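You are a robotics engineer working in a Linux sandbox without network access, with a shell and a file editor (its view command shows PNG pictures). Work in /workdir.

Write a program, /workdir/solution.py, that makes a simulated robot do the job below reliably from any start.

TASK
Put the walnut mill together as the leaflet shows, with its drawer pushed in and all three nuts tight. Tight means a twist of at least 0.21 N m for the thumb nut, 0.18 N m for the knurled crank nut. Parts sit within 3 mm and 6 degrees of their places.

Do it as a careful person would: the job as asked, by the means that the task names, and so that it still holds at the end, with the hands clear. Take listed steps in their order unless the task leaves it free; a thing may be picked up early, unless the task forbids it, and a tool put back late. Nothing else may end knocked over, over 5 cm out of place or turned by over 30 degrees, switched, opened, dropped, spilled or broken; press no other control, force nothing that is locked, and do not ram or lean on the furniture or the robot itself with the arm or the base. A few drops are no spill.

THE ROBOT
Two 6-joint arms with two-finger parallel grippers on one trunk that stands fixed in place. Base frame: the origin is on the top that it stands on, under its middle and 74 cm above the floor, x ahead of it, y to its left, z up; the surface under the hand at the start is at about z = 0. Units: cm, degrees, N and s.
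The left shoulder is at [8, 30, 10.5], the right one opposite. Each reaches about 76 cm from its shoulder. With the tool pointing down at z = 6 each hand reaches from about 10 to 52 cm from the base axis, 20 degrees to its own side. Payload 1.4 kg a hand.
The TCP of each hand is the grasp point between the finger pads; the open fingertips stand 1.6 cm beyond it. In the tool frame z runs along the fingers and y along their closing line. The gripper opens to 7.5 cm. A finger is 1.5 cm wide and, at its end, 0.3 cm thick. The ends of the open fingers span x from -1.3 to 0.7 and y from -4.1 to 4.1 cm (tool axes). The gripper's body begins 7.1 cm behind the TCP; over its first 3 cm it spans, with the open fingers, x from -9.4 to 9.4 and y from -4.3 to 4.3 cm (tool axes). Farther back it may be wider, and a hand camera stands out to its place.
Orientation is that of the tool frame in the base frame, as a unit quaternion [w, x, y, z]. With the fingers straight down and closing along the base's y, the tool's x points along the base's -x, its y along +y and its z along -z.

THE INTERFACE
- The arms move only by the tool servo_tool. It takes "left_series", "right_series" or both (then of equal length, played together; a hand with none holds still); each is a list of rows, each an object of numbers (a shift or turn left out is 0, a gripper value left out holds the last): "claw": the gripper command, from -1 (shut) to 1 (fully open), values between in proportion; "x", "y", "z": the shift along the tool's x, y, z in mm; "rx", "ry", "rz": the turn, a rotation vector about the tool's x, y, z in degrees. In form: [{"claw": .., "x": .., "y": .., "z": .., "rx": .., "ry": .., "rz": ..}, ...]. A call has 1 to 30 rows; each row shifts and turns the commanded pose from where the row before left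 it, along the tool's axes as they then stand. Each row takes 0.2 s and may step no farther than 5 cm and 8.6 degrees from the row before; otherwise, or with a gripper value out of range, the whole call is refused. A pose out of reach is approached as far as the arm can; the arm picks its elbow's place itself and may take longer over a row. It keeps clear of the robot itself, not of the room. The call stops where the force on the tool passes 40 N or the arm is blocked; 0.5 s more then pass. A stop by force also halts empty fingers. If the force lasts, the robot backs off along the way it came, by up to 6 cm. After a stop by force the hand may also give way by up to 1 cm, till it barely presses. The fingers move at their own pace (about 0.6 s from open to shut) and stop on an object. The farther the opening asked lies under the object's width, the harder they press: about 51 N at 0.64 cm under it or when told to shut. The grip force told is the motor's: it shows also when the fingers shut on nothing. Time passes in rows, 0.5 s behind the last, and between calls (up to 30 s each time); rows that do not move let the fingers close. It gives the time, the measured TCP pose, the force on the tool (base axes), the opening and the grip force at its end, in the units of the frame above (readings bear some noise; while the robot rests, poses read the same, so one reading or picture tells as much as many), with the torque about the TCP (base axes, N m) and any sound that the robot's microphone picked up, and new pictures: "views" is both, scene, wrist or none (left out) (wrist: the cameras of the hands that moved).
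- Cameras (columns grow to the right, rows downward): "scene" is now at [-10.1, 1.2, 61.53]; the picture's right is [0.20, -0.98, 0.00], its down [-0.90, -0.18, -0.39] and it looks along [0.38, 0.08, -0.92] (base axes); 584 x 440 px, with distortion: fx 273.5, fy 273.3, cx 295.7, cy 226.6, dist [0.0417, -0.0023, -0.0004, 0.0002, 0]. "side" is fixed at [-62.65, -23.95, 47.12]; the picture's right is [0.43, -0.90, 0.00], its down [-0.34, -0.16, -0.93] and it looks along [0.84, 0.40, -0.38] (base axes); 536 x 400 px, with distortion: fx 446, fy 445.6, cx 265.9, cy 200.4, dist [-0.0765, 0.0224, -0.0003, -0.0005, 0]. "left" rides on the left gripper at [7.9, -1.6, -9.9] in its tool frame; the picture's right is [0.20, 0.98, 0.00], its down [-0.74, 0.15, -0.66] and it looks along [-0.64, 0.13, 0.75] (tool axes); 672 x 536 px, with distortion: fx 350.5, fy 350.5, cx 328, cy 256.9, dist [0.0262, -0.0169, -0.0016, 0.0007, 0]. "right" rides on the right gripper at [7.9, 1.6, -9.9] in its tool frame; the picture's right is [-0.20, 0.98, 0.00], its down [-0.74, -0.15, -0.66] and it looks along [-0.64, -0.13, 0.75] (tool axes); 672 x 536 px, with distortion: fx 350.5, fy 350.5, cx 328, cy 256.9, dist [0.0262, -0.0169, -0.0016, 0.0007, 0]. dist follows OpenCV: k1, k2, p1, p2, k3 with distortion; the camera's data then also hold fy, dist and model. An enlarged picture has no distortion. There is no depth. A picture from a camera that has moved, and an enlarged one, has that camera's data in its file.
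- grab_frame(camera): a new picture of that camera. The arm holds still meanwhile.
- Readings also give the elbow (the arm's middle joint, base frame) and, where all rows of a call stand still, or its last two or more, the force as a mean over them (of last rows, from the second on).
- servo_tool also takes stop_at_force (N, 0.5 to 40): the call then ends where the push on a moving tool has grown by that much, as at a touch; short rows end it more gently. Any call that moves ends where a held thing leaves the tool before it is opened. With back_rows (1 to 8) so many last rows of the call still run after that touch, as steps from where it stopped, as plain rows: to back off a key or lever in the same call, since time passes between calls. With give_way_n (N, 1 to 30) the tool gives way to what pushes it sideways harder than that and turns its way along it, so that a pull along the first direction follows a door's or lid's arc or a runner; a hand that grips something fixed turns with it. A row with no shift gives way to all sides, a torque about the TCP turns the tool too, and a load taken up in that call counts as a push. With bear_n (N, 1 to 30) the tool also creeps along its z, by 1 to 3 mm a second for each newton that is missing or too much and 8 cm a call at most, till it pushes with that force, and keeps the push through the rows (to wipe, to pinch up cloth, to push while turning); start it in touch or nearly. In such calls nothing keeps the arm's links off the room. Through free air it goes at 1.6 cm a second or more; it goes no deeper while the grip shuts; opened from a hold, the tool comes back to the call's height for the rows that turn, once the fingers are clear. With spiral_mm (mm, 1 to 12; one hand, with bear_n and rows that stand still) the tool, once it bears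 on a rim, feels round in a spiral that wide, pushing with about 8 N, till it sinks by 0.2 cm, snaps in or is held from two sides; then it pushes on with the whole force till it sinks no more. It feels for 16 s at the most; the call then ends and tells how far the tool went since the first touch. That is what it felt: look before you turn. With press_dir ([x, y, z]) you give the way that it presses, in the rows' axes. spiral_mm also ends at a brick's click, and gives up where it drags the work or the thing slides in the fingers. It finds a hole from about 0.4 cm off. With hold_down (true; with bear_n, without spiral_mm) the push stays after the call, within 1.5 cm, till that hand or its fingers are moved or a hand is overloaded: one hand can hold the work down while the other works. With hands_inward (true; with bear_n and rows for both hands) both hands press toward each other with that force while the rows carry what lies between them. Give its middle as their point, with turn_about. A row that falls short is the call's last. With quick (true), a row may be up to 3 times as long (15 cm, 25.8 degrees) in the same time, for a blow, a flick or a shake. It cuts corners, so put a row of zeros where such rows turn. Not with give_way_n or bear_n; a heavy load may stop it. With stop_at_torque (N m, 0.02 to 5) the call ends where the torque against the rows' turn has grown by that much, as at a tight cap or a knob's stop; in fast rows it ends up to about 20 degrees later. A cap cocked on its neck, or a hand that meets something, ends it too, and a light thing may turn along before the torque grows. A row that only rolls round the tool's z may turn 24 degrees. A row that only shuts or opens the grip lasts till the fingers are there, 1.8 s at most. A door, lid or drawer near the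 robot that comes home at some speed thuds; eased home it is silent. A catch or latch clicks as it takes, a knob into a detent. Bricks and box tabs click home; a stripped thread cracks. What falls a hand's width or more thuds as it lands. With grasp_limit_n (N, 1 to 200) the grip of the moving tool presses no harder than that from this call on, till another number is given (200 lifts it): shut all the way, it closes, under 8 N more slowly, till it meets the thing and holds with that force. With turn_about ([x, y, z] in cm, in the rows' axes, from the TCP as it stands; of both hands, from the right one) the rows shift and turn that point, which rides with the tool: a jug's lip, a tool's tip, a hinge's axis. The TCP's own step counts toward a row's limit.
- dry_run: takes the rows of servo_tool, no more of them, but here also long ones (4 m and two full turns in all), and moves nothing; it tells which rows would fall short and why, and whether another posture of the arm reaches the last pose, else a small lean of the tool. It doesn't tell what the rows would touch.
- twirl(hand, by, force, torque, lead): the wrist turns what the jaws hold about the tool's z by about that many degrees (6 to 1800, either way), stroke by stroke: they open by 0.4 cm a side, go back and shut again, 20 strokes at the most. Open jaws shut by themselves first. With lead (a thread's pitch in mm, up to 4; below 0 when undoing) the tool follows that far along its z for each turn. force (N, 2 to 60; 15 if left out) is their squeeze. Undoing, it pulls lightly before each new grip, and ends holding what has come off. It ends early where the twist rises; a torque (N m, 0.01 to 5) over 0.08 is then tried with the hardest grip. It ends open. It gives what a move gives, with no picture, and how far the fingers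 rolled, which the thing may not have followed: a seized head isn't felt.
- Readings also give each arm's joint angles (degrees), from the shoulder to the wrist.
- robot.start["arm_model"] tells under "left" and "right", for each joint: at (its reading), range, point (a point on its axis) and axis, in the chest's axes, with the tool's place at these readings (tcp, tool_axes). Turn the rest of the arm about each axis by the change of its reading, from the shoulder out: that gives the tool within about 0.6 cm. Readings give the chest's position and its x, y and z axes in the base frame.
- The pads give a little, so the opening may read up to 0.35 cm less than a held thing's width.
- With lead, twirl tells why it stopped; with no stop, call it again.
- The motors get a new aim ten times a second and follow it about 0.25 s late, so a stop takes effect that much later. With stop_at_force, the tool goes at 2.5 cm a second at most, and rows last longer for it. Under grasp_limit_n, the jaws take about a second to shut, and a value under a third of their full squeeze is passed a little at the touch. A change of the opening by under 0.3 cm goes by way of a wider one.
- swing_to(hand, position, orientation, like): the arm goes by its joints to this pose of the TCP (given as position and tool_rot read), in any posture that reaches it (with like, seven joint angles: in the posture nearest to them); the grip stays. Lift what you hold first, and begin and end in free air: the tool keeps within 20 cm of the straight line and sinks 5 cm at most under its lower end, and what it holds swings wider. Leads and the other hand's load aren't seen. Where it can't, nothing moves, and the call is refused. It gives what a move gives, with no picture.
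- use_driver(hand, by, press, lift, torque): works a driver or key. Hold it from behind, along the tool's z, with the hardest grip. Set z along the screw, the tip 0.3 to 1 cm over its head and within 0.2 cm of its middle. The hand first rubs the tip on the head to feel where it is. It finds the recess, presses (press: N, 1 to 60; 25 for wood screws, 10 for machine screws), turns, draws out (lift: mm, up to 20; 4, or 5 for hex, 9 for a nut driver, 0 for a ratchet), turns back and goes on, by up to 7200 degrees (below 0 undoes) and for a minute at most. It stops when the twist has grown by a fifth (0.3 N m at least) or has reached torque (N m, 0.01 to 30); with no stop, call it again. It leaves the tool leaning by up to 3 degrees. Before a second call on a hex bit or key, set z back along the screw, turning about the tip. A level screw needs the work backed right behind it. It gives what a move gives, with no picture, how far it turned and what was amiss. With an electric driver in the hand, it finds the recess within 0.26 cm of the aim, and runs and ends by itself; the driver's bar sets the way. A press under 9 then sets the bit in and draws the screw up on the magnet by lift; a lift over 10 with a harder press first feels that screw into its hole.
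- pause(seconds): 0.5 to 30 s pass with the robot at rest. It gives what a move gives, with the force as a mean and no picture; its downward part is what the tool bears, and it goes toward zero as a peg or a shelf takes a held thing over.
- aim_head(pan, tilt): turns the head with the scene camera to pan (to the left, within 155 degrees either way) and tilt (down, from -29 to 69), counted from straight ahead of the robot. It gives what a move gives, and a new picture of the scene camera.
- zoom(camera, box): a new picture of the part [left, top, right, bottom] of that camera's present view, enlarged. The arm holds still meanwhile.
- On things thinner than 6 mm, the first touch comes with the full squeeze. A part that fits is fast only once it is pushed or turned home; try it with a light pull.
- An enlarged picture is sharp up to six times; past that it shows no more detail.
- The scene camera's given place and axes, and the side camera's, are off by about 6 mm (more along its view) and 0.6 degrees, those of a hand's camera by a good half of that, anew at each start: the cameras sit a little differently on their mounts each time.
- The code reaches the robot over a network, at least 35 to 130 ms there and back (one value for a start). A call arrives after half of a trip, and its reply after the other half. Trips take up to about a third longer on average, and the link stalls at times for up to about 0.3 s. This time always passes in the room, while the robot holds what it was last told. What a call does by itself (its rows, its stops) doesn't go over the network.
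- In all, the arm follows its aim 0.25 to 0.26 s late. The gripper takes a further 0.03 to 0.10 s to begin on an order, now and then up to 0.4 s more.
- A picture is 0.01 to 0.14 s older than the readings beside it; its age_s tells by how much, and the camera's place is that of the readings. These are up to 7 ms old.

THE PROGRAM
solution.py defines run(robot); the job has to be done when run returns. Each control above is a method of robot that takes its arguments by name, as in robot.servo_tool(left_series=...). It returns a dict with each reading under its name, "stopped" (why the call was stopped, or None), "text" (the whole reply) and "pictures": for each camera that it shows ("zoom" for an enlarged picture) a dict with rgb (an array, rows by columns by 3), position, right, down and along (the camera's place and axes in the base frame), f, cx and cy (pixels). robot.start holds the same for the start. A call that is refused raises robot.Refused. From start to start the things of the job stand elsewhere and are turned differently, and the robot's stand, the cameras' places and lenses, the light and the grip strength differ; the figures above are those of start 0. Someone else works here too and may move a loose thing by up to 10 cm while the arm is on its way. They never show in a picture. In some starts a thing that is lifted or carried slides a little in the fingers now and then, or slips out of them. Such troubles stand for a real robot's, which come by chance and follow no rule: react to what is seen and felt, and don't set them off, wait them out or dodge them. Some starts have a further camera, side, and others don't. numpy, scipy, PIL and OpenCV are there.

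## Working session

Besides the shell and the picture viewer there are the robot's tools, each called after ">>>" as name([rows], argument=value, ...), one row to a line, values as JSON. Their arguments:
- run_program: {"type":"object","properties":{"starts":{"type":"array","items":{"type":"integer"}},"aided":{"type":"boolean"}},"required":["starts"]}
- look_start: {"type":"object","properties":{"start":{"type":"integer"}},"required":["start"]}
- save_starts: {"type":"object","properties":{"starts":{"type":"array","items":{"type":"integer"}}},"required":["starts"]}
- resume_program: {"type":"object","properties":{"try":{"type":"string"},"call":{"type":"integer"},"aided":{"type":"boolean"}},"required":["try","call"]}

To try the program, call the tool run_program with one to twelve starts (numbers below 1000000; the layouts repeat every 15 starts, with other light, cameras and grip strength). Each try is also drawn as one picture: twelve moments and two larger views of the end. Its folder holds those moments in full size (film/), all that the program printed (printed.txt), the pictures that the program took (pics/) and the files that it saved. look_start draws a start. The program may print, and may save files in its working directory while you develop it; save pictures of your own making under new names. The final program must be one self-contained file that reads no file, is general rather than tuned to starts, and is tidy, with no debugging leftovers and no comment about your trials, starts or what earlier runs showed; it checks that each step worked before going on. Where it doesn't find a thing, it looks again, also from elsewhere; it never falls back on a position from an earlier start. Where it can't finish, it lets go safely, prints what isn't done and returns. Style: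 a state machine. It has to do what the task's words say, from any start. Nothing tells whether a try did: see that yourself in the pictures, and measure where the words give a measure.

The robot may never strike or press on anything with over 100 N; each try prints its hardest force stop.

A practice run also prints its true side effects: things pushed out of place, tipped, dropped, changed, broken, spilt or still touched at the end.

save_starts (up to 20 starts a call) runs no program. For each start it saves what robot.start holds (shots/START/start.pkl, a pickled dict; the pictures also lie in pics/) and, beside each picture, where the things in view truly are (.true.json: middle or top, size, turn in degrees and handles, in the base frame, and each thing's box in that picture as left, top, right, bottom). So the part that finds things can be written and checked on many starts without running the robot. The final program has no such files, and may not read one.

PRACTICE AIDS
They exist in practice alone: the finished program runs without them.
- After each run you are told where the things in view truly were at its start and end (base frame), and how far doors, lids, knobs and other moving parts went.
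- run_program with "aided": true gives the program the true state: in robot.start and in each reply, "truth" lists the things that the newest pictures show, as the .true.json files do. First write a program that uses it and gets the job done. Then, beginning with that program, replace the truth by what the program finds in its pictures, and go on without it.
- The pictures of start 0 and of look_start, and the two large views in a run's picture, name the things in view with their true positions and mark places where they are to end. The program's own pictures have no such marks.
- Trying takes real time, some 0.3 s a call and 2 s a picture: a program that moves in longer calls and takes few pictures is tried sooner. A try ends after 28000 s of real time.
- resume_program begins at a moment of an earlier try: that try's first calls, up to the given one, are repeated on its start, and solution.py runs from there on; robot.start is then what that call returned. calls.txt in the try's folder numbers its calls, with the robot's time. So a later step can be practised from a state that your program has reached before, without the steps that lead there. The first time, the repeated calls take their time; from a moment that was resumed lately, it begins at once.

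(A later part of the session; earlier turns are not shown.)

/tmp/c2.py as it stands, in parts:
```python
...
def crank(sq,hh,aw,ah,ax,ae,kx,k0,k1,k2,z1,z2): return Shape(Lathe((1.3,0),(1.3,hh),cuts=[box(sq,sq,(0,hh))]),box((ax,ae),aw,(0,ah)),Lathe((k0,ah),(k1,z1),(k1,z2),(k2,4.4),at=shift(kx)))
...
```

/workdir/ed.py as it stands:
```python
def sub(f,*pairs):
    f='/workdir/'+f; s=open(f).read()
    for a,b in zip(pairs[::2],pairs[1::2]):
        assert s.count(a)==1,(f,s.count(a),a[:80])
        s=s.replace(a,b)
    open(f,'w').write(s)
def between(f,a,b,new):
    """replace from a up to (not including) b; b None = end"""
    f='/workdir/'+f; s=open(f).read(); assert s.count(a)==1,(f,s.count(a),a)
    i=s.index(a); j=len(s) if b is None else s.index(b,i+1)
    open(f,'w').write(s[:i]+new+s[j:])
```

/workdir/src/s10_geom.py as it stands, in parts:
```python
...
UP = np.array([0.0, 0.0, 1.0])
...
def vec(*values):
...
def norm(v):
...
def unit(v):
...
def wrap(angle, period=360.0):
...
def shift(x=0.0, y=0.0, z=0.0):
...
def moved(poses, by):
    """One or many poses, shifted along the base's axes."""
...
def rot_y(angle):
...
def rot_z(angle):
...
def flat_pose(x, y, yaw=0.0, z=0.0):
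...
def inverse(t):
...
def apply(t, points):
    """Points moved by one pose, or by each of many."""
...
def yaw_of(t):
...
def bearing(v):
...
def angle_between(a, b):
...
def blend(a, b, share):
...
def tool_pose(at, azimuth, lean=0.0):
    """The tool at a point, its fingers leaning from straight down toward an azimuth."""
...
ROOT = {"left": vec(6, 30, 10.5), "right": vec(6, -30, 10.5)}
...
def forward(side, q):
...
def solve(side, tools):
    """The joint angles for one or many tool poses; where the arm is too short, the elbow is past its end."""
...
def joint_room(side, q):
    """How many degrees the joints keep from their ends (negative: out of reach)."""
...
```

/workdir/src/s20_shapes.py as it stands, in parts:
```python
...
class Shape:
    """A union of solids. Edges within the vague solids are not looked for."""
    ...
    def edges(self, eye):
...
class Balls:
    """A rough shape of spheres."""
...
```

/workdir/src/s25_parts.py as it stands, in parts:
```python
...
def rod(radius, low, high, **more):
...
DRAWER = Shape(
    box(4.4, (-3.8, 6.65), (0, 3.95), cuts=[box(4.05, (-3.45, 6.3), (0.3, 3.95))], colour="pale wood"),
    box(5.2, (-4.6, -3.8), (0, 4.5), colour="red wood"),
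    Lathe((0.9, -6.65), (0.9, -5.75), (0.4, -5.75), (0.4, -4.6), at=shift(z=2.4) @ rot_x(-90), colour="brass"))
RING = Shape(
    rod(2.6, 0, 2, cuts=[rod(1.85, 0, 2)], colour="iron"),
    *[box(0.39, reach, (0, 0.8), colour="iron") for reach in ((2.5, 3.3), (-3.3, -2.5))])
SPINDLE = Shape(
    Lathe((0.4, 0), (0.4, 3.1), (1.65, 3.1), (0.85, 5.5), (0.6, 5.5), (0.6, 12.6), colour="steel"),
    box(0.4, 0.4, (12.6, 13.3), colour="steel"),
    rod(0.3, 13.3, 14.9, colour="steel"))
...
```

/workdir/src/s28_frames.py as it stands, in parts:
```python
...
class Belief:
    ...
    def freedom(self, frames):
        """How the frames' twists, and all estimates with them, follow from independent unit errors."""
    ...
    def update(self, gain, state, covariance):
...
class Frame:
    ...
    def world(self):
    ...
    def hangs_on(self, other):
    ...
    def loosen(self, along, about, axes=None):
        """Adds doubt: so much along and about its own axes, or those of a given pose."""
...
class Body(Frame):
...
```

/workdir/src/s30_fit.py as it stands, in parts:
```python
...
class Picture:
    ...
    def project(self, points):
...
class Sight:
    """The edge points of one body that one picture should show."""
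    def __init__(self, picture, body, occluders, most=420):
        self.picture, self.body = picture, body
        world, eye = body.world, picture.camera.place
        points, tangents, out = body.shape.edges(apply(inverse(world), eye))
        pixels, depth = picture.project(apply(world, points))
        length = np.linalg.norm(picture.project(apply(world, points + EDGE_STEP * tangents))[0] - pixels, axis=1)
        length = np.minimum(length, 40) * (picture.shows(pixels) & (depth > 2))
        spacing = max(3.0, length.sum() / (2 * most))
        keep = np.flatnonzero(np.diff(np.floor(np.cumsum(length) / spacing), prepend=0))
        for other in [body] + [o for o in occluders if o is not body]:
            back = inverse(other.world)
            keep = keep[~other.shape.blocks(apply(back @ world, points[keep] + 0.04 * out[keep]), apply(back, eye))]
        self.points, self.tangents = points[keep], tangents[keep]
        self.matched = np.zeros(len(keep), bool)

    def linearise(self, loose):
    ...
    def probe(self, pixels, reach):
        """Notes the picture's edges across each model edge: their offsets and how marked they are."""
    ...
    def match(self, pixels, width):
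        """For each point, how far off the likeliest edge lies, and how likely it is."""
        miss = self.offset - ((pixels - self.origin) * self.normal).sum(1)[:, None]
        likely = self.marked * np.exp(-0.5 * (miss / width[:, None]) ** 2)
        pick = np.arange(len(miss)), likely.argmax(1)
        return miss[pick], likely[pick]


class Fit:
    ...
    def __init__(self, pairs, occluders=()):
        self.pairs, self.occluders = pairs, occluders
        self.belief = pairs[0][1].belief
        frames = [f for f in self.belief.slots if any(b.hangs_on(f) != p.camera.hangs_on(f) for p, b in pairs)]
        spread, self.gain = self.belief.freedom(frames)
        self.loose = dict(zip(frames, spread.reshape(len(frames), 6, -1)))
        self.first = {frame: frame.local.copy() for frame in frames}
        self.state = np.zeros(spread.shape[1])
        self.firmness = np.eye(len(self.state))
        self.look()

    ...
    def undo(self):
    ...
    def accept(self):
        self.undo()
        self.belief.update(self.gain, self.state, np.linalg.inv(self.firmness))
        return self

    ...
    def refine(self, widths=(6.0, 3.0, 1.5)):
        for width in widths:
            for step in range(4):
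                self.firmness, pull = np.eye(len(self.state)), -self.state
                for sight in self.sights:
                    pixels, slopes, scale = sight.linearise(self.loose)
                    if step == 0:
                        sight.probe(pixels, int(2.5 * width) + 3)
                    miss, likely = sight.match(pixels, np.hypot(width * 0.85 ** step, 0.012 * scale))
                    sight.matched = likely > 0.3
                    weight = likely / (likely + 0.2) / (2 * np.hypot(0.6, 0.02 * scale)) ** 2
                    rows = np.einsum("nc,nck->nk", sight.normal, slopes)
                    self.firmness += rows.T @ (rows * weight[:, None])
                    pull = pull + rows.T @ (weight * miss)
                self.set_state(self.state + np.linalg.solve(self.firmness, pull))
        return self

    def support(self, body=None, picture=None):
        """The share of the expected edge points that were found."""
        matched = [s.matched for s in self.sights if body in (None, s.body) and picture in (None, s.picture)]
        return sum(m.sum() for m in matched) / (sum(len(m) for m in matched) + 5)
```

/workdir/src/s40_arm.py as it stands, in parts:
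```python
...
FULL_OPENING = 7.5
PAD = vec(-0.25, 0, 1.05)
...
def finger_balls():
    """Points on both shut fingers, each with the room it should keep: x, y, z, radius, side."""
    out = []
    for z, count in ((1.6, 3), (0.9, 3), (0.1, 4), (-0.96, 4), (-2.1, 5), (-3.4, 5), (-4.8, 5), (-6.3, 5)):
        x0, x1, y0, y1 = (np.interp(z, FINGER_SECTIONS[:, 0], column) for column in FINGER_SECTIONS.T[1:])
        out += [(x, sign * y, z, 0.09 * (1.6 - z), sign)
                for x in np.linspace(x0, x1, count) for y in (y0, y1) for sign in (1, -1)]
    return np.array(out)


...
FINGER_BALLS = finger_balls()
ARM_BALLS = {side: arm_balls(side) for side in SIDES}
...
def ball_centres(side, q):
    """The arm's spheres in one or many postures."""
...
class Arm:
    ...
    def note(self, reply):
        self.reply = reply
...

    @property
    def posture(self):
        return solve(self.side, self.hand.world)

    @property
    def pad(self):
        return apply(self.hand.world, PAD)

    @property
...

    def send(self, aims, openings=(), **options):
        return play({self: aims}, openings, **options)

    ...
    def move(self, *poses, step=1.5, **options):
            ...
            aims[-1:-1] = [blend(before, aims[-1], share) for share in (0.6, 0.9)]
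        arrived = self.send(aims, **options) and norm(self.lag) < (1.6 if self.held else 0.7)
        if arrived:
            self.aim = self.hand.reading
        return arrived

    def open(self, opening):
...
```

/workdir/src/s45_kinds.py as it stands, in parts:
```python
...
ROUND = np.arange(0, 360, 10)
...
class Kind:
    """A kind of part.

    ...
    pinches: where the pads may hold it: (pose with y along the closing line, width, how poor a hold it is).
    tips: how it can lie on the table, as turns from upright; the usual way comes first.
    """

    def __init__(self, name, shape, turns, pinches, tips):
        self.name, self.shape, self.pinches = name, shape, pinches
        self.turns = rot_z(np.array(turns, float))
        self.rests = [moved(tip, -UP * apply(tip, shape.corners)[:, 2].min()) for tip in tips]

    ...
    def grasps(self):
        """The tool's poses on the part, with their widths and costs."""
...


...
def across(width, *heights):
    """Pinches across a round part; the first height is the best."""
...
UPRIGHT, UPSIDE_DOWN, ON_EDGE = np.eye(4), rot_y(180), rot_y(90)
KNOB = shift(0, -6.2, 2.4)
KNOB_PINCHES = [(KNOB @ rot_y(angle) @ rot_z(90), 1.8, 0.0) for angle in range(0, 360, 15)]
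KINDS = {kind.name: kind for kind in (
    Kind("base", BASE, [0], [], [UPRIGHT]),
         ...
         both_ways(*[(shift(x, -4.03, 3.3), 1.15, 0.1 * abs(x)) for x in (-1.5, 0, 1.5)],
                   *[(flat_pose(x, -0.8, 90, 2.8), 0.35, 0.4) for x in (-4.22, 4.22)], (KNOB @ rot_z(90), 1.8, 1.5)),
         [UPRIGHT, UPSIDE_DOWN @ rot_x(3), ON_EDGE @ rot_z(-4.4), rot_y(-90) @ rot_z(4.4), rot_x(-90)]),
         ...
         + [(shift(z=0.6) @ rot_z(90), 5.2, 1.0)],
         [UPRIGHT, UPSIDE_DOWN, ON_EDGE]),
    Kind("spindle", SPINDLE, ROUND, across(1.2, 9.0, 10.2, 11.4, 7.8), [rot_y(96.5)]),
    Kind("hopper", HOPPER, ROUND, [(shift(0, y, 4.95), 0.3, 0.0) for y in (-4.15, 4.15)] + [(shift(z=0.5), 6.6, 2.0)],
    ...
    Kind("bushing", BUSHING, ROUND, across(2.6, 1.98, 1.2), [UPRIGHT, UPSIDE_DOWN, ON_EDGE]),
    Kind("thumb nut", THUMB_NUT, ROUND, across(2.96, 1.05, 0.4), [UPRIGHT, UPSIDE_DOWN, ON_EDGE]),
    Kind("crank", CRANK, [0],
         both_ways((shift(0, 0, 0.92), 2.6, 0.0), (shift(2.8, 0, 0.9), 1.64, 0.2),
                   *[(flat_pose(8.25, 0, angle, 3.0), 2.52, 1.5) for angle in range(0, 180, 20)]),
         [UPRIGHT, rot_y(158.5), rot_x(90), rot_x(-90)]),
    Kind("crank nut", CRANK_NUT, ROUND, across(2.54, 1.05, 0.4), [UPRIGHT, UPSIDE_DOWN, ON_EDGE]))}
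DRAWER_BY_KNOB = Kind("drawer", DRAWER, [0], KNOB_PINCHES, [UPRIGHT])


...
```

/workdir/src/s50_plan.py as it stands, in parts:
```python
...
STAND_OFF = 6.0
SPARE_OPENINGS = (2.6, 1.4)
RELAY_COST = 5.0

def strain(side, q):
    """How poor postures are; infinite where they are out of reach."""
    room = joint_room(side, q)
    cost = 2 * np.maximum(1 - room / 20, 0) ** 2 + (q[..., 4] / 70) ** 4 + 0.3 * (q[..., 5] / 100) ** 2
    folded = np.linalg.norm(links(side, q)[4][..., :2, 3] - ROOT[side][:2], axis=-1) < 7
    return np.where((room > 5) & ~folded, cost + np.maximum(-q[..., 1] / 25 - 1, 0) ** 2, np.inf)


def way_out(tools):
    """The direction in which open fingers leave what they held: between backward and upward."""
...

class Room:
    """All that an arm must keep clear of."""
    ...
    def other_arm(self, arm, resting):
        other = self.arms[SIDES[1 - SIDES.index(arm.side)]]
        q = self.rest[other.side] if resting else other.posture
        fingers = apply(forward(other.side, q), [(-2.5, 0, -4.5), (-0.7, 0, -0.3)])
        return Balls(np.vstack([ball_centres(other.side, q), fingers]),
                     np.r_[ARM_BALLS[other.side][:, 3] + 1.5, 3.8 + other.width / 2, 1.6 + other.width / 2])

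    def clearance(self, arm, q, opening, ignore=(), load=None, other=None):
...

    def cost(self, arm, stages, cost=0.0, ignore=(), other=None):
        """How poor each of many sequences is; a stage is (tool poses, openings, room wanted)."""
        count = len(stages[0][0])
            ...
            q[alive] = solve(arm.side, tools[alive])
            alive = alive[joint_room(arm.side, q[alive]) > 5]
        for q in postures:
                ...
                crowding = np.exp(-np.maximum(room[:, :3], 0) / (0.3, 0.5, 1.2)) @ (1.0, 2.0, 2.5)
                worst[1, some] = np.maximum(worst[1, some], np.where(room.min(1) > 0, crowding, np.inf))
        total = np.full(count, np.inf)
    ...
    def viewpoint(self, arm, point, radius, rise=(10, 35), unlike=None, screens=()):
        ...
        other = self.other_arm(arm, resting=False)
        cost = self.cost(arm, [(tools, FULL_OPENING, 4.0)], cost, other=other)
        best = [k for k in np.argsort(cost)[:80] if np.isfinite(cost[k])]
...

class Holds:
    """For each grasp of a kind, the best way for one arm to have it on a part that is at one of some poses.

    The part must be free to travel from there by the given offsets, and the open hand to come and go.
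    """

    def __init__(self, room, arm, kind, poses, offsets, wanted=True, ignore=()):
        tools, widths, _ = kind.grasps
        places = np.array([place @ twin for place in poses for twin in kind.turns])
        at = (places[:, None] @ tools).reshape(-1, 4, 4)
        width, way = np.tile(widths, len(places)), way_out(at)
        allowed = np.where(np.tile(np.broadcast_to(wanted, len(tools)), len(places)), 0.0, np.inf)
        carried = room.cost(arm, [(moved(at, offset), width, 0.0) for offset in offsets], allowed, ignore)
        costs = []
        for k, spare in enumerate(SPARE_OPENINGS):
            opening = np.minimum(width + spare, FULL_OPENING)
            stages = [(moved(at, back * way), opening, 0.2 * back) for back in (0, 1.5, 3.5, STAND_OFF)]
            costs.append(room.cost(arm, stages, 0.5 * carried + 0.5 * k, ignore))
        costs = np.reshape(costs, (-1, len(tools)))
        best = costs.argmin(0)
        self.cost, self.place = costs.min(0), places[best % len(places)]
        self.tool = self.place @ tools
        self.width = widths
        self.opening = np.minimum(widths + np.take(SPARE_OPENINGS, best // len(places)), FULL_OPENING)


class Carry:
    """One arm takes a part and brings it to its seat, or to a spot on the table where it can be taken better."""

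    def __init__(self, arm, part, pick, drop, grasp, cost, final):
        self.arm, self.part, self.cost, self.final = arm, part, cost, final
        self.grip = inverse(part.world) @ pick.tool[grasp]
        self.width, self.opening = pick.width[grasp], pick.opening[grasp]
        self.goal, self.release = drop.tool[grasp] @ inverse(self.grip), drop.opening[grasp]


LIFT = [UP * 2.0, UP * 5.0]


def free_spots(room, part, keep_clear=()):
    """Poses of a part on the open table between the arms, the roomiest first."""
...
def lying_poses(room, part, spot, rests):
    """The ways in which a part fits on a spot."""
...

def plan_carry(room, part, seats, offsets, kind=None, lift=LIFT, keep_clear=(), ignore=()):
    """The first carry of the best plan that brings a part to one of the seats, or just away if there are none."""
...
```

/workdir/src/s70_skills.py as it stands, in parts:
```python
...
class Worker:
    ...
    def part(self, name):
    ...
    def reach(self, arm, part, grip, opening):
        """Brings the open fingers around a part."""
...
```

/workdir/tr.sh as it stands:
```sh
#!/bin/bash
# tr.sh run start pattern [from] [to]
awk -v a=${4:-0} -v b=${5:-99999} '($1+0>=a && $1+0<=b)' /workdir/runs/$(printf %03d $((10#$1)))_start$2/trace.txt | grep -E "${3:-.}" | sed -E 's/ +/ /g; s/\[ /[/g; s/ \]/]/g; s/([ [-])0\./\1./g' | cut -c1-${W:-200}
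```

View /tmp/m.png

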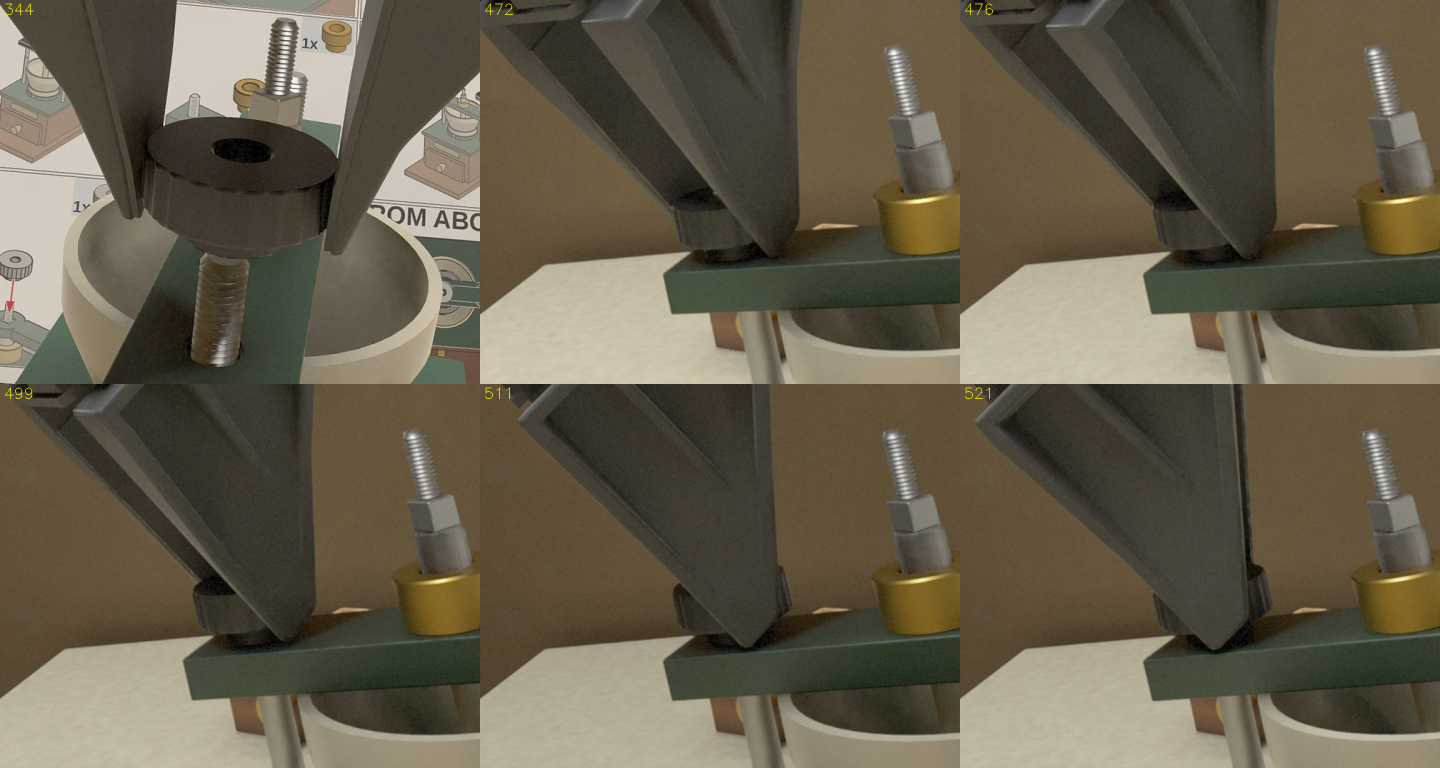

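```bash
cd /workdir; W=170 ./tr.sh 14 3 'LOOK|STATE' | cut -c1-175 | head -70; cat keep/c6.py
```

```text
0 STATE prepare burr ring t=0 cpu=1 
9 STATE survey burr ring t=10 cpu=1 
13 LOOK True base=0.76 .8/0.7 dhand [. . .] dlocal [-.05 -.08 . . . .36] true-est [-.06 -. -.03] tilt 0/0.0
13 STATE choose burr ring t=21 cpu=2 
13 STATE fetch burr ring t=23 cpu=3 burr ring left cost 5.4 final True w 5.2 pad [-. -. 1.8] q [1. 26. 94. 54. -14. -66.] -> [-46. 20. 81. 65. 2. 6.]
17 LOOK True burr ri=0.77 .7/0.8/0.8 dhand [-.15 -.02 .09] dlocal [.04 .01 . . . .17] true-est [-.03 -.18 .] tilt 0/0.0
20 LOOK True burr ri=0.69 .6/0.7 dhand [.08 -.13 -.09] dlocal [.01 -. . . . -.03] true-est [-.03 -.19 .] tilt 0/0.0
27 LOOK True burr ri=0.82 .8/0.8 dhand [-.03 .01 .03] dlocal [-.09 -.03 -.07 .27 -.23 -.07] true-est [-.06 -.18 -.1] tilt 2/2.2
27 STATE insert burr ring t=43 cpu=5 
30 LOOK True base=0.64 .6 dhand [.46 -.95 -1.52] dlocal [.02 -.05 . . . -.16] true-est [-.08 -. -.03] tilt 0/0.0
35 LOOK True burr ri=0.76 base=0.73 .8/0.8/0.7/0.7 dhand [-.18 .55 -.9] dlocal [-. .01 .02 -.14 .16 -.42] true-est [-.02 .11 -.01] tilt 1/1.5
39 LOOK True burr ri=0.79 base=0.75 .8/0.8/0.8 dhand [.05 .08 -.04] dlocal [-.01 . .01 -.08 .04 -.09] true-est [-.01 .05 -.04] tilt 1/0.8
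57 LOOK True burr ri=0.80 base=0.73 .9/0.6/0.8/0.9 dhand [-.07 -.11 .04] dlocal [-.05 .01 -.01 -.01 .77 .34] true-est [-.02 -.01 -.04] tilt 0/0.4
57 STATE choose spindle t=94 cpu=8 
57 STATE fetch spindle t=97 cpu=11 spindle left cost 6.9 final True w 1.2 pad [. -. 9.] q [-6. 17. 121. 64. 15. -32.] -> [-68. 3. 112. 32. -66. -55.]
62 LOOK True spindle=0.75 base=0.92 .7/0.7/0.8 dhand [.15 .3 -.55] dlocal [-.03 .1 .11 .44 .22 -.51] true-est [.05 -.09 .19] tilt 96/97.0
65 LOOK True spindle=0.68 base=0.84 .7/0.7 dhand [-.02 .12 -.01] dlocal [-.02 .01 -. . .1 -.45] true-est [.05 -.1 .19] tilt 96/97.1
70 LOOK True spindle=0.78 base=0.90 .7/0.8 dhand [.04 .01 -.03] dlocal [.02 .01 -.03 .05 -.08 -.] true-est [-.01 -.12 .11] tilt 96/96.4
70 STATE insert spindle t=121 cpu=13 
74 LOOK True base=0.78 .8 dhand [-.2 .37 .13] dlocal [. -. . . . -.04] true-est [-.03 .03 -.03] tilt 0/0.0
78 LOOK True spindle=0.70 base=0.78 .0/0.6/0.8 dhand [.3 .08 -.07] dlocal [.62 -.02 -. .01 -3.94 -1.17] true-est [-.08 -. -.11] tilt 5/4.5
82 LOOK True spindle=0.74 base=0.83 .0/0.8/0.7 dhand [-.13 -.2 .] dlocal [.1 .01 . .06 -.72 -.87] true-est [-.04 . -.09] tilt 1/1.2
87 LOOK True spindle=0.69 base=0.79 .0/0.7/0.7 dhand [-.11 -.09 -.05] dlocal [.16 .01 -.02 .05 -.68 -.78] true-est [-.05 .04 -.15] tilt 0/0.4
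91 LOOK True spindle=0.71 base=0.78 .0/0.7/0.7 dhand [. -.01 .03] dlocal [.05 .01 -.01 .01 -.07 -.43] true-est [.01 .01 -.16] tilt 0/0.1
96 LOOK True spindle=0.69 base=0.74 .0/0.6/0.7 dhand [-.06 -.07 -.] dlocal [-. . .01 .02 -.1 -.27] true-est [-.01 .02 -.11] tilt 0/0.1
109 LOOK True spindle=0.78 base=0.78 .0/0.7/0.8 dhand [.09 .2 -.08] dlocal [-.03 .03 .01 -.03 .13 -1.46] true-est [.01 -.01 -.03] tilt 0/0.1
109 STATE choose hopper t=185 cpu=17 
109 STATE fetch hopper t=186 cpu=17 hopper left cost 2.3 final True w .3 pad [-.72 -4.09 4.95] q [-9. 44. 71. 20. 25. 23.] -> [-62. 3. 102. 37. -36. -38.]
115 LOOK True hopper=0.83 .7/0.9/0.8 dhand [.2 .2 .15] dlocal [.01 .01 . . . .05] true-est [-.22 -.03 .] tilt 0/0.0
118 LOOK True hopper=0.84 .8/0.9 dhand [.04 .31 -.01] dlocal [-. -.01 . . . -.18] true-est [-.22 -.03 .] tilt 0/0.0
128 LOOK True hopper=0.82 .8/0.8 dhand [-.12 -.13 -.17] dlocal [-.39 -.11 -.07 -.98 1.65 1.68] true-est [-.32 -.04 .07] tilt 2/4.0
128 STATE insert hopper t=212 cpu=19 
131 LOOK True base=0.80 .8 dhand [-.24 -.04 -.07] dlocal [-.01 -.01 . . . -.05] true-est [-.05 .03 -.03] tilt 0/0.0
136 LOOK True hopper=0.83 base=0.77 .9/0.7/0.9/0.9 dhand [.03 -.25 .02] dlocal [-.05 -.02 .11 .3 -1.89 -1.13] true-est [-.05 .04 -.13] tilt 2/2.0
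140 LOOK True hopper=0.87 base=0.78 .9/0.8/0.9 dhand [-.02 -.02 -.02] dlocal [-.01 -. . . -.09 -.15] true-est [-.02 -.01 -.09] tilt 0/0.4
146 LOOK True hopper=0.90 base=0.67 .9/0.9/0.9/0.9 dhand [-.07 .03 .16] dlocal [. -.02 -. -.09 -.03 .15] true-est [-.02 -.02 -.11] tilt 1/0.5
150 LOOK True hopper=0.89 base=0.66 .9/0.9/0.9 dhand [.08 .03 -.01] dlocal [-.02 -. .01 -.06 .04 .1] true-est [.06 .01 -.07] tilt 0/0.5
164 LOOK True hopper=0.85 base=0.74 .9/0.8/0.8/0.9 dhand [. .05 .02] dlocal [-.04 -.06 -.18 .3 .75 1.77] true-est [.06 .06 -.06] tilt 0/0.2
164 STATE choose bridge t=275 cpu=23 
164 STATE fetch bridge t=275 cpu=24 bridge left cost 5.3 final True w 3.0 pad [. -. .95] q [-86. 35. 83. 54. -24. -70.] -> [-45. 11. 81. 63. 3. 6.]
169 LOOK True bridge=0.93 base=0.75 .9/0.9/0.9 dhand [-.17 -.24 .08] dlocal [-.07 -.09 . . . .41] true-est [.13 .17 .] tilt 0/0.0
172 LOOK True bridge=0.93 base=0.60 .9/0.9 dhand [-.21 -.09 -.02] dlocal [. -.01 . . . -.02] true-est [.13 .18 .] tilt 0/0.0
177 LOOK True bridge=0.92 base=0.75 .8/1.0 dhand [-.07 .03 -.02] dlocal [-.04 -.03 . -1.34 -.01 -.13] true-est [.21 .18 -.05] tilt 2/1.1
177 STATE insert bridge t=300 cpu=25 
180 LOOK True base=0.73 .7 dhand [-.05 .12 .08] dlocal [.01 -. . . . .14] true-est [. -.03 -.03] tilt 0/0.0
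184 LOOK True bridge=0.93 base=0.70 .9/0.9/1.0 dhand [.09 . -.02] dlocal [-.01 . .01 .64 .03 -.16] true-est [.04 -.02 -.1] tilt 1/0.9
188 LOOK True bridge=0.90 base=0.72 .9/0.9/0.9 dhand [.03 .05 .01] dlocal [. -. -.01 .12 -.22 -.06] true-est [.09 -.07 -.11] tilt 1/0.8
193 LOOK True bridge=0.92 base=0.67 .9/0.9/0.9 dhand [-.08 -.1 .02] dlocal [.01 . .01 -.01 .11 .04] true-est [-. .01 -.08] tilt 0/0.1
197 LOOK True bridge=0.92 base=0.73 .9/0.9/0.9 dhand [-.03 -.02 -.01] dlocal [. . -. .01 .02 -.01] true-est [-.02 -.01 -.16] tilt 0/0.2
202 LOOK True bridge=0.91 base=0.77 .9/0.9/0.9 dhand [.05 .01 -.03] dlocal [-.02 . .02 -.05 .01 .06] true-est [-.01 -.02 -.09] tilt 0/0.2
214 LOOK True bridge=0.83 base=0.72 .8/0.7/1.0/0.8 dhand [.09 -.01 .02] dlocal [.01 .05 -.04 .2 .8 -.01] true-est [-. -. -.09] tilt 0/0.4
214 STATE choose bushing t=372 cpu=31 
214 STATE fetch bushing t=373 cpu=32 bushing left cost 1.9 final True w 2.6 pad [-. . 1.98] q [8. 56. 49. 41. -6. -9.] -> [-44. 1. 93. 51. 4. 6.]
220 LOOK True bushing=0.85 .2/0.8/0.9 dhand [-.13 -.07 .05] dlocal [.01 -.04 . . . -.] true-est [-.07 -.05 .05] tilt 0/0.0
223 LOOK True bushing=0.83 .8/0.8 dhand [.08 -.18 -.13] dlocal [.05 -.04 . . . -.01] true-est [-.05 -.11 .05] tilt 0/0.0
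231 LOOK True bushing=0.65 .6/0.6 dhand [-.07 .05 -.05] dlocal [-.05 -.09 .32 -.8 .89 .01] true-est [-.14 -.17 -.06] tilt 0/1.3
231 STATE insert bushing t=399 cpu=33 
234 LOOK True base=0.72 .7 dhand [-.33 -.47 .13] dlocal [-. .01 . . . -.1] true-est [-.04 .01 -.03] tilt 0/0.0
239 LOOK True bushing=0.74 base=0.73 .7/0.6/0.6/0.9 dhand [.12 .04 .03] dlocal [.01 .04 .03 .09 .26 -.] true-est [.01 .01 -.12] tilt 1/0.3
243 LOOK True bushing=0.70 base=0.75 .8/0.6/0.7 dhand [.01 .01 -.01] dlocal [.02 -.01 . -. -.04 .] true-est [-.04 .02 -.08] tilt 1/0.2
249 LOOK True bushing=0.72 base=0.70 .7/0.6/0.6/0.8 dhand [. . .01] dlocal [-.02 .01 -.01 -.01 .1 .] true-est [-.07 .02 -.08] tilt 2/0.4
253 LOOK True bushing=0.72 base=0.64 .7/0.6/0.7 dhand [-.03 .01 -.01] dlocal [.01 -. .01 -.04 -.08 .] true-est [. -.04 -.11] tilt 1/0.3
260 LOOK True bushing=0.74 base=0.68 .8/0.7/0.7 dhand [-.02 -.07 .01] dlocal [. . -. -.01 -.05 -.] true-est [-.04 .01 -.06] tilt 1/0.2
271 LOOK True bushing=0.77 base=0.74 .8/0.8/0.7/0.8 dhand [-.02 . -.] dlocal [-. .01 -. .02 .05 -.] true-est [.03 .04 -.07] tilt 1/0.1
275 LOOK True bushing=0.71 base=0.73 .7/0.7/0.7 dhand [.02 .01 .01] dlocal [.01 -.01 . -.15 -.13 -.] true-est [. -.04 .] tilt 1/0.2
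283 LOOK True bushing=0.81 base=0.74 .8/0.7/0.8/0.8 dhand [-.04 -.08 .03] dlocal [-.12 .11 -.17 .05 -.11 .02] true-est [.01 -.02 .01] tilt 0/1.0
283 STATE choose thumb nut t=485 cpu=42 
283 STATE fetch thumb nut t=489 cpu=46 thumb nut left cost 1.5 final True w 2.96 pad [-. -. 1.05] q [-80. -21. 148. 35. -24. -50.] -> [-44. -5. 97. 58. 4. 7.]
288 LOOK True thumb n=0.75 base=0.69 .0/0.8/0.6 dhand [-.08 .02 .13] dlocal [.02 -. . . . .02] true-est [.09 -. .] tilt 0/0.0
291 LOOK True thumb n=0.83 base=0.70 .0/0.8 dhand [-.09 -.04 .01] dlocal [.02 -.02 . . . -.] true-est [.06 . .] tilt 0/0.0
exec(open('/workdir/dev.py').read())
def make(z0,z1,z2,z3,px,py,py2,bx,by,by2,ro,ri,nw,rh,zb,rb,rbi,post,zt,zc,rt,pr,fx,fy0,fy1):
    return Shape(
    box(fx, (fy0, fy1), (0, z0)),
    box(bx, (-by2,by), (z0, z1), cuts=[box(4.6, (-7, 5), (z0-.01, 6.0)), rod(2.1, 5, z1+.1)]),
    box(px, (-py2,py), (z1, z2), cuts=[rod(rh, z1, z2)]),
    rod(ro, z2, z3, cuts=[rod(ri, z2, z3), box(nw, 4, (z2, z3+.001))]),
    rod(rb, 6.2, zb, cuts=[rod(rbi, 6.4, zb)]),
    *[Lathe((pr, z2), (pr, zc), (rt, zt), at=shift(x)) for x in (post,-post)])
par=dict(z0=1.5,z1=9.25,z2=9.8,z3=10.6,px=6.87,py=6.45,py2=6.45,bx=6.2,by=6,by2=6,ro=3.5,ri=2.69,nw=.47,rh=2,zb=7.8,rb=.88,rbi=.45,post=5.38,zt=18.8,zc=18.65,rt=.28,pr=.4,fx=7.5,fy0=-11.5,fy1=6.4)
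fits=[];bodies=[]
for f in ['3/look/0013','3/look/0034','3/look/0046','3/look/0059','3/look/0074','3/look/0078','3/look/0090','3/look/0109','7/look/0013','7/look/0031','7/look/0046','7/look/0017']:
    s,pics,needed,a,k=undump(f'runs/012_start{f}.pkl')
    s.scene.loosen(.3,.3); s.mill.loosen_flat(.1,.3); s.mill.shape=make(**par)
    for arm in s.arms.values(): arm.hand.shake(.2,.4)
    ring=s.part('burr ring')
    if ring.parent is s.mill: ring.put(s.mill,s.mill.world@flat_pose(0,0,yaw_of(ring.local),9.8)).loosen_flat(.1,1)
    elif ring.parent is s.table: ring.loosen_flat(.2,1)
    else: ring.loosen(.1,1)
    F=Fit([(p,b) for p in pics for b in (s.mill,ring,s.part('block'))],s.occluders).search()
    fits.append(F); bodies.append(s.mill)
calibrate(make,par,fits,bodies,iters=3,width=3,fixed=('z2',))
calibrate(make,par,fits,bodies,iters=3,fixed=('z2',))
for F,b in zip(fits,bodies): print(F.support(b),[x.body.within(b)[:3,3] for x in F.sights if x.body.shape is RING][:1],b.place)
mont([draw(P,F.sights,1.1) for F in (fits[2],fits[10],fits[7]) for P in list(dict.fromkeys(p for p,_ in F.pairs))[1:3]][:6],'/tmp/m.jpg',3)
```

```bash
cd /workdir; rm -rf bak/src_b; cp -r src bak/src_b; cp hooks.py bak/hooks_b.py; python3 - <<'E'
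from ed import *
# ---- fit
sub('src/s30_fit.py',
'''        self.matched = np.zeros(len(keep), bool)
''','''        self.likely = np.zeros(len(keep))

    @property
    def matched(self):
        return self.likely > 0.3
''',
'''                    miss, likely = sight.match(pixels, np.hypot(width * 0.85 ** step, 0.012 * scale))
                    sight.matched = likely > 0.3
                    weight = likely / (likely + 0.2) / (2 * np.hypot(0.6, 0.02 * scale)) ** 2
''','''                    miss = sight.match(pixels, np.hypot(width * 0.85 ** step, 0.012 * scale))
                    weight = sight.likely / (sight.likely + 0.2) / (2 * np.hypot(0.6, 0.02 * scale)) ** 2
''',
'''        """For each point, how far off the likeliest edge lies, and how likely it is."""''','''        """For each point, how far off the likeliest edge lies. Notes how likely it is."""''',
'''        return miss[pick], likely[pick]
''','''        self.likely = likely[pick]
        return miss[pick]
''',
'''        spread, self.gain = self.belief.freedom(frames)
''','''        self.prior = self.belief.covariance.copy()
        spread, self.gain = self.belief.freedom(frames)
''',
'''        self.undo()
        self.belief.update(''','''        self.undo()
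        self.belief.covariance = self.prior
        self.belief.update(''')
between('src/s30_fit.py','    def support(self',None,'''    def support(self, body=None, picture=None):
        """The share of the expected edge points that were found, on a body and what hangs on it."""
        matched = [s.matched for s in self.sights
                   if (body is None or s.body.hangs_on(body)) and picture in (None, s.picture)]
        return sum(m.sum() for m in matched) / (sum(len(m) for m in matched) + 5)


def agreement(sights):
    return sum(s.likely.sum() for s in sights) / (sum(len(s.likely) for s in sights) + 5)


def find_turn(pictures, part, occluders):
    """Turns an almost round part about its axis until its marks lie on the pictures' edges."""
    shape, period = part.kind.marks
    marks, first, scores = Body(shape, part), part.local, []
    angles = wrap(np.arange(0, period, 3.0), period)
    for angle in angles:
        part.local = first @ rot_z(angle)
        sights = [sight for sight in (Sight(picture, marks, occluders, 60) for picture in pictures) if len(sight.points) > 3]
        for sight in sights:
            pixels, depth = sight.picture.project(apply(marks.world, sight.points))
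            sight.probe(pixels, 6)
            sight.match(pixels, np.hypot(1.0, 0.025 * sight.picture.focal / depth))
        scores.append(agreement(sights))
    part.local = first
    if max(scores) > scores[0] + 0.04:
        part.local = first @ rot_z(angles[np.argmax(scores)])
        part.loosen(0.03, (0.5, 0.5, 3.0))
    return part.local is not first
''')
# ---- arm
sub('src/s40_arm.py','0.09 * (1.6 - z), sign)','0.09 * (1.6 - z) + 0.09 * max(-1 - z, 0), sign)',
'''        arrived = self.send(aims, **options) and norm(self.lag) < (1.6 if self.held else 0.7)
        if arrived:
            self.aim = self.hand.reading
        return arrived
''','''        arrived, most = self.send(aims, **options), 1.9 if self.held else 1.0
        if arrived and norm(self.lag) > 0.6 * most:
            self.send([self.aim] * 3)
        if not arrived or norm(self.lag) > most:
            return False
        self.aim = self.hand.reading
        return True

    def relax(self, opening=None):
        """Stops pushing, then sets the fingers."""
        self.send([blend(self.aim, self.hand.reading, share) for share in (1 / 3, 2 / 3, 1, 1)], [None] * 3 + [opening])
''',
'''    def send(self, aims,''','''    @property
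    def twist(self):
        """The torque against a clockwise turn about the vertical, with the joints' friction in it."""
        return self.reply[self.side + "_torque"][2]

    def send(self, aims,''')
# ---- kinds
sub('src/s45_kinds.py','''    tips: how it can lie on the table, as turns from upright; the usual way comes first.
''','''    tips: how it can lie on the table, as turns from upright; the usual way comes first.
    marks: the shape by which an almost round part shows its turn, and after how many degrees that repeats.
''','''    def __init__(self, name, shape, turns, pinches, tips):
        self.name, self.shape, self.pinches = name, shape, pinches
''','''    def __init__(self, name, shape, turns, pinches, tips, marks=None):
        self.name, self.shape, self.pinches, self.marks = name, shape, pinches, marks
        self.round = turns is ROUND
''','''KNOB_PINCHES = [(KNOB @ rot_y(angle) @ rot_z(90), 1.8, 0.0) for angle in range(0, 360, 15)]
''','','''DRAWER_BY_KNOB = Kind("drawer", DRAWER, [0], KNOB_PINCHES, [UPRIGHT])
''','',
'''         [UPRIGHT, UPSIDE_DOWN, ON_EDGE]),
    Kind("spindle", SPINDLE, ROUND, across(1.2, 9.0, 10.2, 11.4, 7.8), [rot_y(96.5)]),''','''         [UPRIGHT, UPSIDE_DOWN, ON_EDGE], (Shape(*RING.solids[1:], vague=[rod(2.65, -1, 3)]), 180)),
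    Kind("spindle", SPINDLE, ROUND, across(1.2, 9.0, 10.2, 11.4, 7.8), [rot_y(96.5)], (Shape(SPINDLE.solids[1]), 90)),''',
'across(2.96, 1.05, 0.4)','across(2.96, 1.1, 0.4)','across(2.54, 1.05, 0.4)','across(2.54, 1.1, 0.4)')
# ---- plan
sub('src/s50_plan.py','''def strain(side, q):
    """How poor postures are; infinite where they are out of reach."""
    room = joint_room(side, q)
    cost = 2 * np.maximum(1 - room / 20, 0) ** 2''','''def strain(side, q):
    """How poor postures are; infinite where the arm folds onto itself."""
    cost = 2 * np.maximum(1 - joint_room(side, q) / 20, 0) ** 2''','np.where((room > 5) & ~folded, cost + np.maximum(-q[..., 1] / 25 - 1, 0) ** 2, np.inf)','np.where(folded, np.inf, cost + np.maximum(-q[..., 1] / 25 - 1, 0) ** 2)',
'''    def cost(self, arm, stages, cost=0.0, ignore=(), other=None):
        """How poor each of many sequences is; a stage is (tool poses, openings, room wanted)."""''','''    def cost(self, arm, stages, cost=0.0, ignore=(), other=None, slack=0.0):
        """How poor each of many sequences is; a stage is (tool poses, openings, room wanted). Slack narrows the margins."""''',
'joint_room(arm.side, q[alive]) > 5]','joint_room(arm.side, q[alive]) > 5 - 10 * slack]','np.where(room.min(1) > 0, crowding','np.where(room.min(1) > -slack, crowding',
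'[(tools, FULL_OPENING, 4.0)]','[(tools, FULL_OPENING, 5.0)]')
between('src/s50_plan.py','class Holds:','def free_spots','''class Holds:
    """For each grasp, the best way for one arm to have it on a part that is at one of some places.

    The part must be free to make the given moves from there, and the open hand to come and go.
    """

    def __init__(self, room, arm, grasps, places, moves, ignore, wanted=True, slack=0.0):
        tools, widths = grasps[:2]
        at = (places[:, None] @ tools).reshape(-1, 4, 4)
        width, way = np.tile(widths, len(places)), way_out(at)
        allowed = np.where(np.tile(np.broadcast_to(wanted, len(tools)), len(places)), 0.0, np.inf)
        carried = room.cost(arm, [(move @ at, width, 0.0) for move in moves], allowed, ignore, slack=slack)
        costs = []
        for k, spare in enumerate(SPARE_OPENINGS):
            opening = np.minimum(width + spare, FULL_OPENING)
            stages = [(moved(at, back * way), opening, 0.2 * back) for back in (0, 1.5, 3.5, STAND_OFF)]
            costs.append(room.cost(arm, stages, 0.5 * carried + 0.5 * k, ignore, slack=slack))
        costs = np.reshape(costs, (-1, len(tools)))
        best = costs.argmin(0)
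        self.cost, self.place = costs.min(0), places[best % len(places)]
        self.tool = self.place @ tools
        self.width = widths
        self.opening = np.minimum(widths + np.take(SPARE_OPENINGS, best // len(places)), FULL_OPENING)


class Carry:
    """One arm takes a part and brings it to its seat, or to a spot on the table where it can be taken better."""

    def __init__(self, arm, part, pick, drop, grasp, cost, moves, final):
        self.arm, self.part, self.cost, self.moves, self.final = arm, part, cost, moves, final
        self.grip = inverse(part.world) @ pick.tool[grasp]
        self.width, self.opening = pick.width[grasp], pick.opening[grasp]
        self.goal, self.release = drop.tool[grasp] @ inverse(self.grip), drop.opening[grasp]

    def renew(self, room, goals):
        """Chooses among goals for the part as it now sits in the hand. Tells whether one can be reached."""
        self.grip = inverse(self.part.local)
        places = (np.array(goals)[:, None] @ self.part.kind.turns).reshape(-1, 4, 4)
        for slack in (0.0, 0.4):
            drop = Holds(room, self.arm, (self.grip[None], vec(self.width)), places, self.moves, (), slack=slack)
            if np.isfinite(drop.cost[0]):
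                self.goal, self.release = drop.place[0], drop.opening[0]
                return True
        return False

    def tool_for(self, place):
        """Where the tool must be for the held part to be at a place; a round part's turn is left as planned."""
        spin = yaw_of(self.grip @ self.part.local) if self.part.kind.round else 0.0
        return place @ rot_z(spin) @ inverse(self.part.local)


LIFT = [shift(z=2.0), shift(z=5.0)]


''')
between('src/s50_plan.py','def plan_carry',None,'''def plan_carry(room, part, seat, moves, lift=LIFT, keep_clear=()):
    """The first carry of the best plan that brings a part to a seat, or just away if there is none."""
    kind, arms = part.kind, list(room.arms.values())
    poorness = kind.grasps[2]

    def holds_at(place, free_to, wanted=(True, True)):
        return [Holds(room, arm, kind.grasps, place @ kind.turns, free_to, [part], some) for arm, some in zip(arms, wanted)]

    def consider(drops, onward, final):
        total = to_take + [holds.cost for holds in drops] + onward
        k, grasp = np.unravel_index(total.argmin(), total.shape)
        if np.isfinite(total[k, grasp]):
            plans.append(Carry(arms[k], part, picks[k], drops[k], grasp, total[k, grasp], moves if final else LIFT, final))

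    picks, plans = holds_at(part.world, lift), []
    to_take = np.array([holds.cost for holds in picks]) + poorness
    if not np.isfinite(to_take.min()):
        return None
    to_seat, floor = np.full(to_take.shape, np.inf), to_take.min()
    if seat is not None:
        drops = holds_at(seat, moves)
        to_seat = np.array([holds.cost for holds in drops])
        consider(drops, to_seat + poorness, True)
        to_seat = 2 * to_seat + poorness
        floor += RELAY_COST + (to_seat + poorness).min()
        if not np.isfinite(floor):
            return None
    usual = angle_between(part.world[2, :3], kind.rests[0][2, :3]) < 30 or len(kind.rests) == 1
    wanted = (to_take < to_take.min() + 2) | (to_seat < to_seat.min() + 3) | (not usual)
    stops = []
    for spot in free_spots(room, part, keep_clear):
        if plans and min(plan.cost for plan in plans) < floor + 3:
            break
        stops += [holds_at(place, LIFT[1:], wanted)
                  for place in lying_poses(room, part, spot, kind.rests[:1] if usual else kind.rests)]
        ease = np.array([[holds.cost for holds in stop] for stop in stops]).reshape(-1, *to_take.shape)
        in_hand, onward = to_seat, np.zeros(len(stops))
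        for _ in range(0 if seat is None else 3):
            onward = RELAY_COST + (ease + poorness + in_hand).min((1, 2))
            in_hand = np.minimum(to_seat, (ease + onward[:, None, None]).min(0, initial=np.inf))
        for stop, rest_cost in zip(stops, onward):
            consider(stop, rest_cost, False)
    return min(plans, key=lambda plan: plan.cost, default=None)


ATTITUDES = np.array([tool_pose((0, 0, 0), azimuth, lean) @ rot_z(roll)
                      for azimuth in range(0, 360, 15) for lean in range(10, 91, 10) for roll in range(-90, 91, 30)])
LEVEL_ATTITUDES = ATTITUDES[3::7]


def coming_and_going(tools, opening):
    return [(moved(tools, back * way_out(tools)), opening, 0.2 * back) for back in (0, 3, STAND_OFF)]


def plan_push(room, part, point, way, length):
    """How shut fingertips best push a part's face at a point along a way: cost, arm and the pose at the touch."""
    tools = ATTITUDES[ATTITUDES[:, :3, 2] @ way > 0.25] @ shift(0.12, 0, -1.4)
    ahead = (apply(tools, FINGER_BALLS[FINGER_BALLS[:, 2] > 0.5, :3]) @ way).max(1)
    tools = moved(tools, point - np.outer(ahead, way))
    stages = coming_and_going(moved(tools, -0.6 * way), 0.0) + coming_and_going(moved(tools, (length + 1) * way), 0.0)
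    costs = {arm: room.cost(arm, stages, ahead, [part]) for arm in room.arms.values()}
    arm = min(costs, key=lambda arm: costs[arm].min())
    return costs[arm].min(), arm, tools[costs[arm].argmin()]


class Strokes:
    """The widest sweep in which one arm can turn a nut on an upright thread: from the first azimuth down to the last."""

    PAD_HEIGHT, STEP = 1.2, 7.5

    def __init__(self, room, arm, nut, seat, other=None):
        self.arm, self.cost, self.opening = arm, np.inf, nut.kind.pinches[0][1] + 1.6
        azimuths = bearing(seat - ROOT[arm.side]) + self.STEP * np.arange(-13, 14)
        leans = np.arange(18, 61, 6)
        tools = np.array([self.tool(seat, azimuth, lean) for lean in leans for azimuth in azimuths])
        stages = [(moved(tools, UP * rise), self.opening, (-0.15, 0, 0, 0)) for rise in (0, 0.8)]
        costs = room.cost(arm, stages, ignore=[nut], other=other).reshape(len(leans), -1)
        entries = room.cost(arm, coming_and_going(tools, self.opening)[1:], ignore=[nut], other=other).reshape(costs.shape)
        for lean, cost, entry in zip(leans, costs, entries):
            for low, high in zip(*np.triu_indices(len(azimuths), 4)):
                some = slice(low, high + 1)
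                total = cost[some].max() + 0.3 * entry[some].min() + 60 / min(high - low, 17) + (lean / 45) ** 4
                if total < self.cost:
                    self.cost, self.lean, self.first, self.last = total, lean, azimuths[high], azimuths[low]
                    self.entry = azimuths[some][entry[some].argmin()]

    def tool(self, nut_place, azimuth, lean=None):
        return tool_pose(nut_place + UP * self.PAD_HEIGHT, azimuth, lean or self.lean) @ shift(*-PAD)

    def arc(self, nut_place, start, end):
        return [self.tool(nut_place, a) for a in np.linspace(start, end, 2 + int(abs(end - start) / 7.8))[1:]]

    @property
    def azimuth(self):
        middle = (self.first + self.last) / 2
        return middle + wrap(bearing(self.arm.hand.world[:3, 1]) - 90 - middle)


def plan_counterhold(room, crank, nut, seat):
    """How one hand best holds the crank's knob while the other turns the nut: cost, the holding pose and the strokes."""
    tools = moved(LEVEL_ATTITUDES @ shift(*-PAD), apply(crank.world, CRANK_KNOB))
    best = (np.inf, None, None)
    for holder, turner in (room.arms.values(), reversed(room.arms.values())):
        costs = room.cost(holder, coming_and_going(tools, 4.6), 0.5 * abs(tools[:, :3, 1] @ crank.world[:3, 0]))
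        away = tools[:, :3, 2] @ (unit(seat - ROOT[turner.side]) + crank.world[:3, 0] - 2 * UP)
        for k in {(costs + weight * away).argmin() for weight in (0.5, 1.5, 4.0)}:
            if costs[k] < best[0]:
                bulk = arm_bulk(holder.side, solve(holder.side, tools[k]), 2.5)
                strokes = Strokes(room, turner, nut, seat, bulk)
                best = min(best, (costs[k] + strokes.cost, tools[k], strokes), key=lambda plan: plan[0])
    return best
''')
sub('src/s50_plan.py','''        q = self.rest[other.side] if resting else other.posture
        fingers = apply(forward(other.side, q), [(-2.5, 0, -4.5), (-0.7, 0, -0.3)])
        return Balls(np.vstack([ball_centres(other.side, q), fingers]),
                     np.r_[ARM_BALLS[other.side][:, 3] + 1.5, 3.8 + other.width / 2, 1.6 + other.width / 2])
''','''        return arm_bulk(other.side, self.rest[other.side] if resting else other.posture, other.width)
''','''class Room:''','''def arm_bulk(side, q, width):
    """Spheres around a whole arm, with a margin."""
    fingers = apply(forward(side, q), [(-2.5, 0, -4.5), (-0.7, 0, -0.3)])
    return Balls(np.vstack([ball_centres(side, q), fingers]),
                 np.r_[ARM_BALLS[side][:, 3] + 1.5, 3.8 + width / 2, 1.6 + width / 2])


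class Room:''')
sub('src/s45_kinds.py','KNOB = shift(0, -6.2, 2.4)\n','DRAWER_KNOB, CRANK_KNOB = vec(0, -6.65, 2.4), vec(8.25, 0, 3.0)\n','(KNOB @ rot_z(90), 1.8, 1.5)','(flat_pose(0, -6.2, 90, 2.4), 1.8, 4.0)','flat_pose(8.25, 0, angle, 3.0)','shift(*CRANK_KNOB) @ rot_z(angle)')
E
```

```text
(no output)
```

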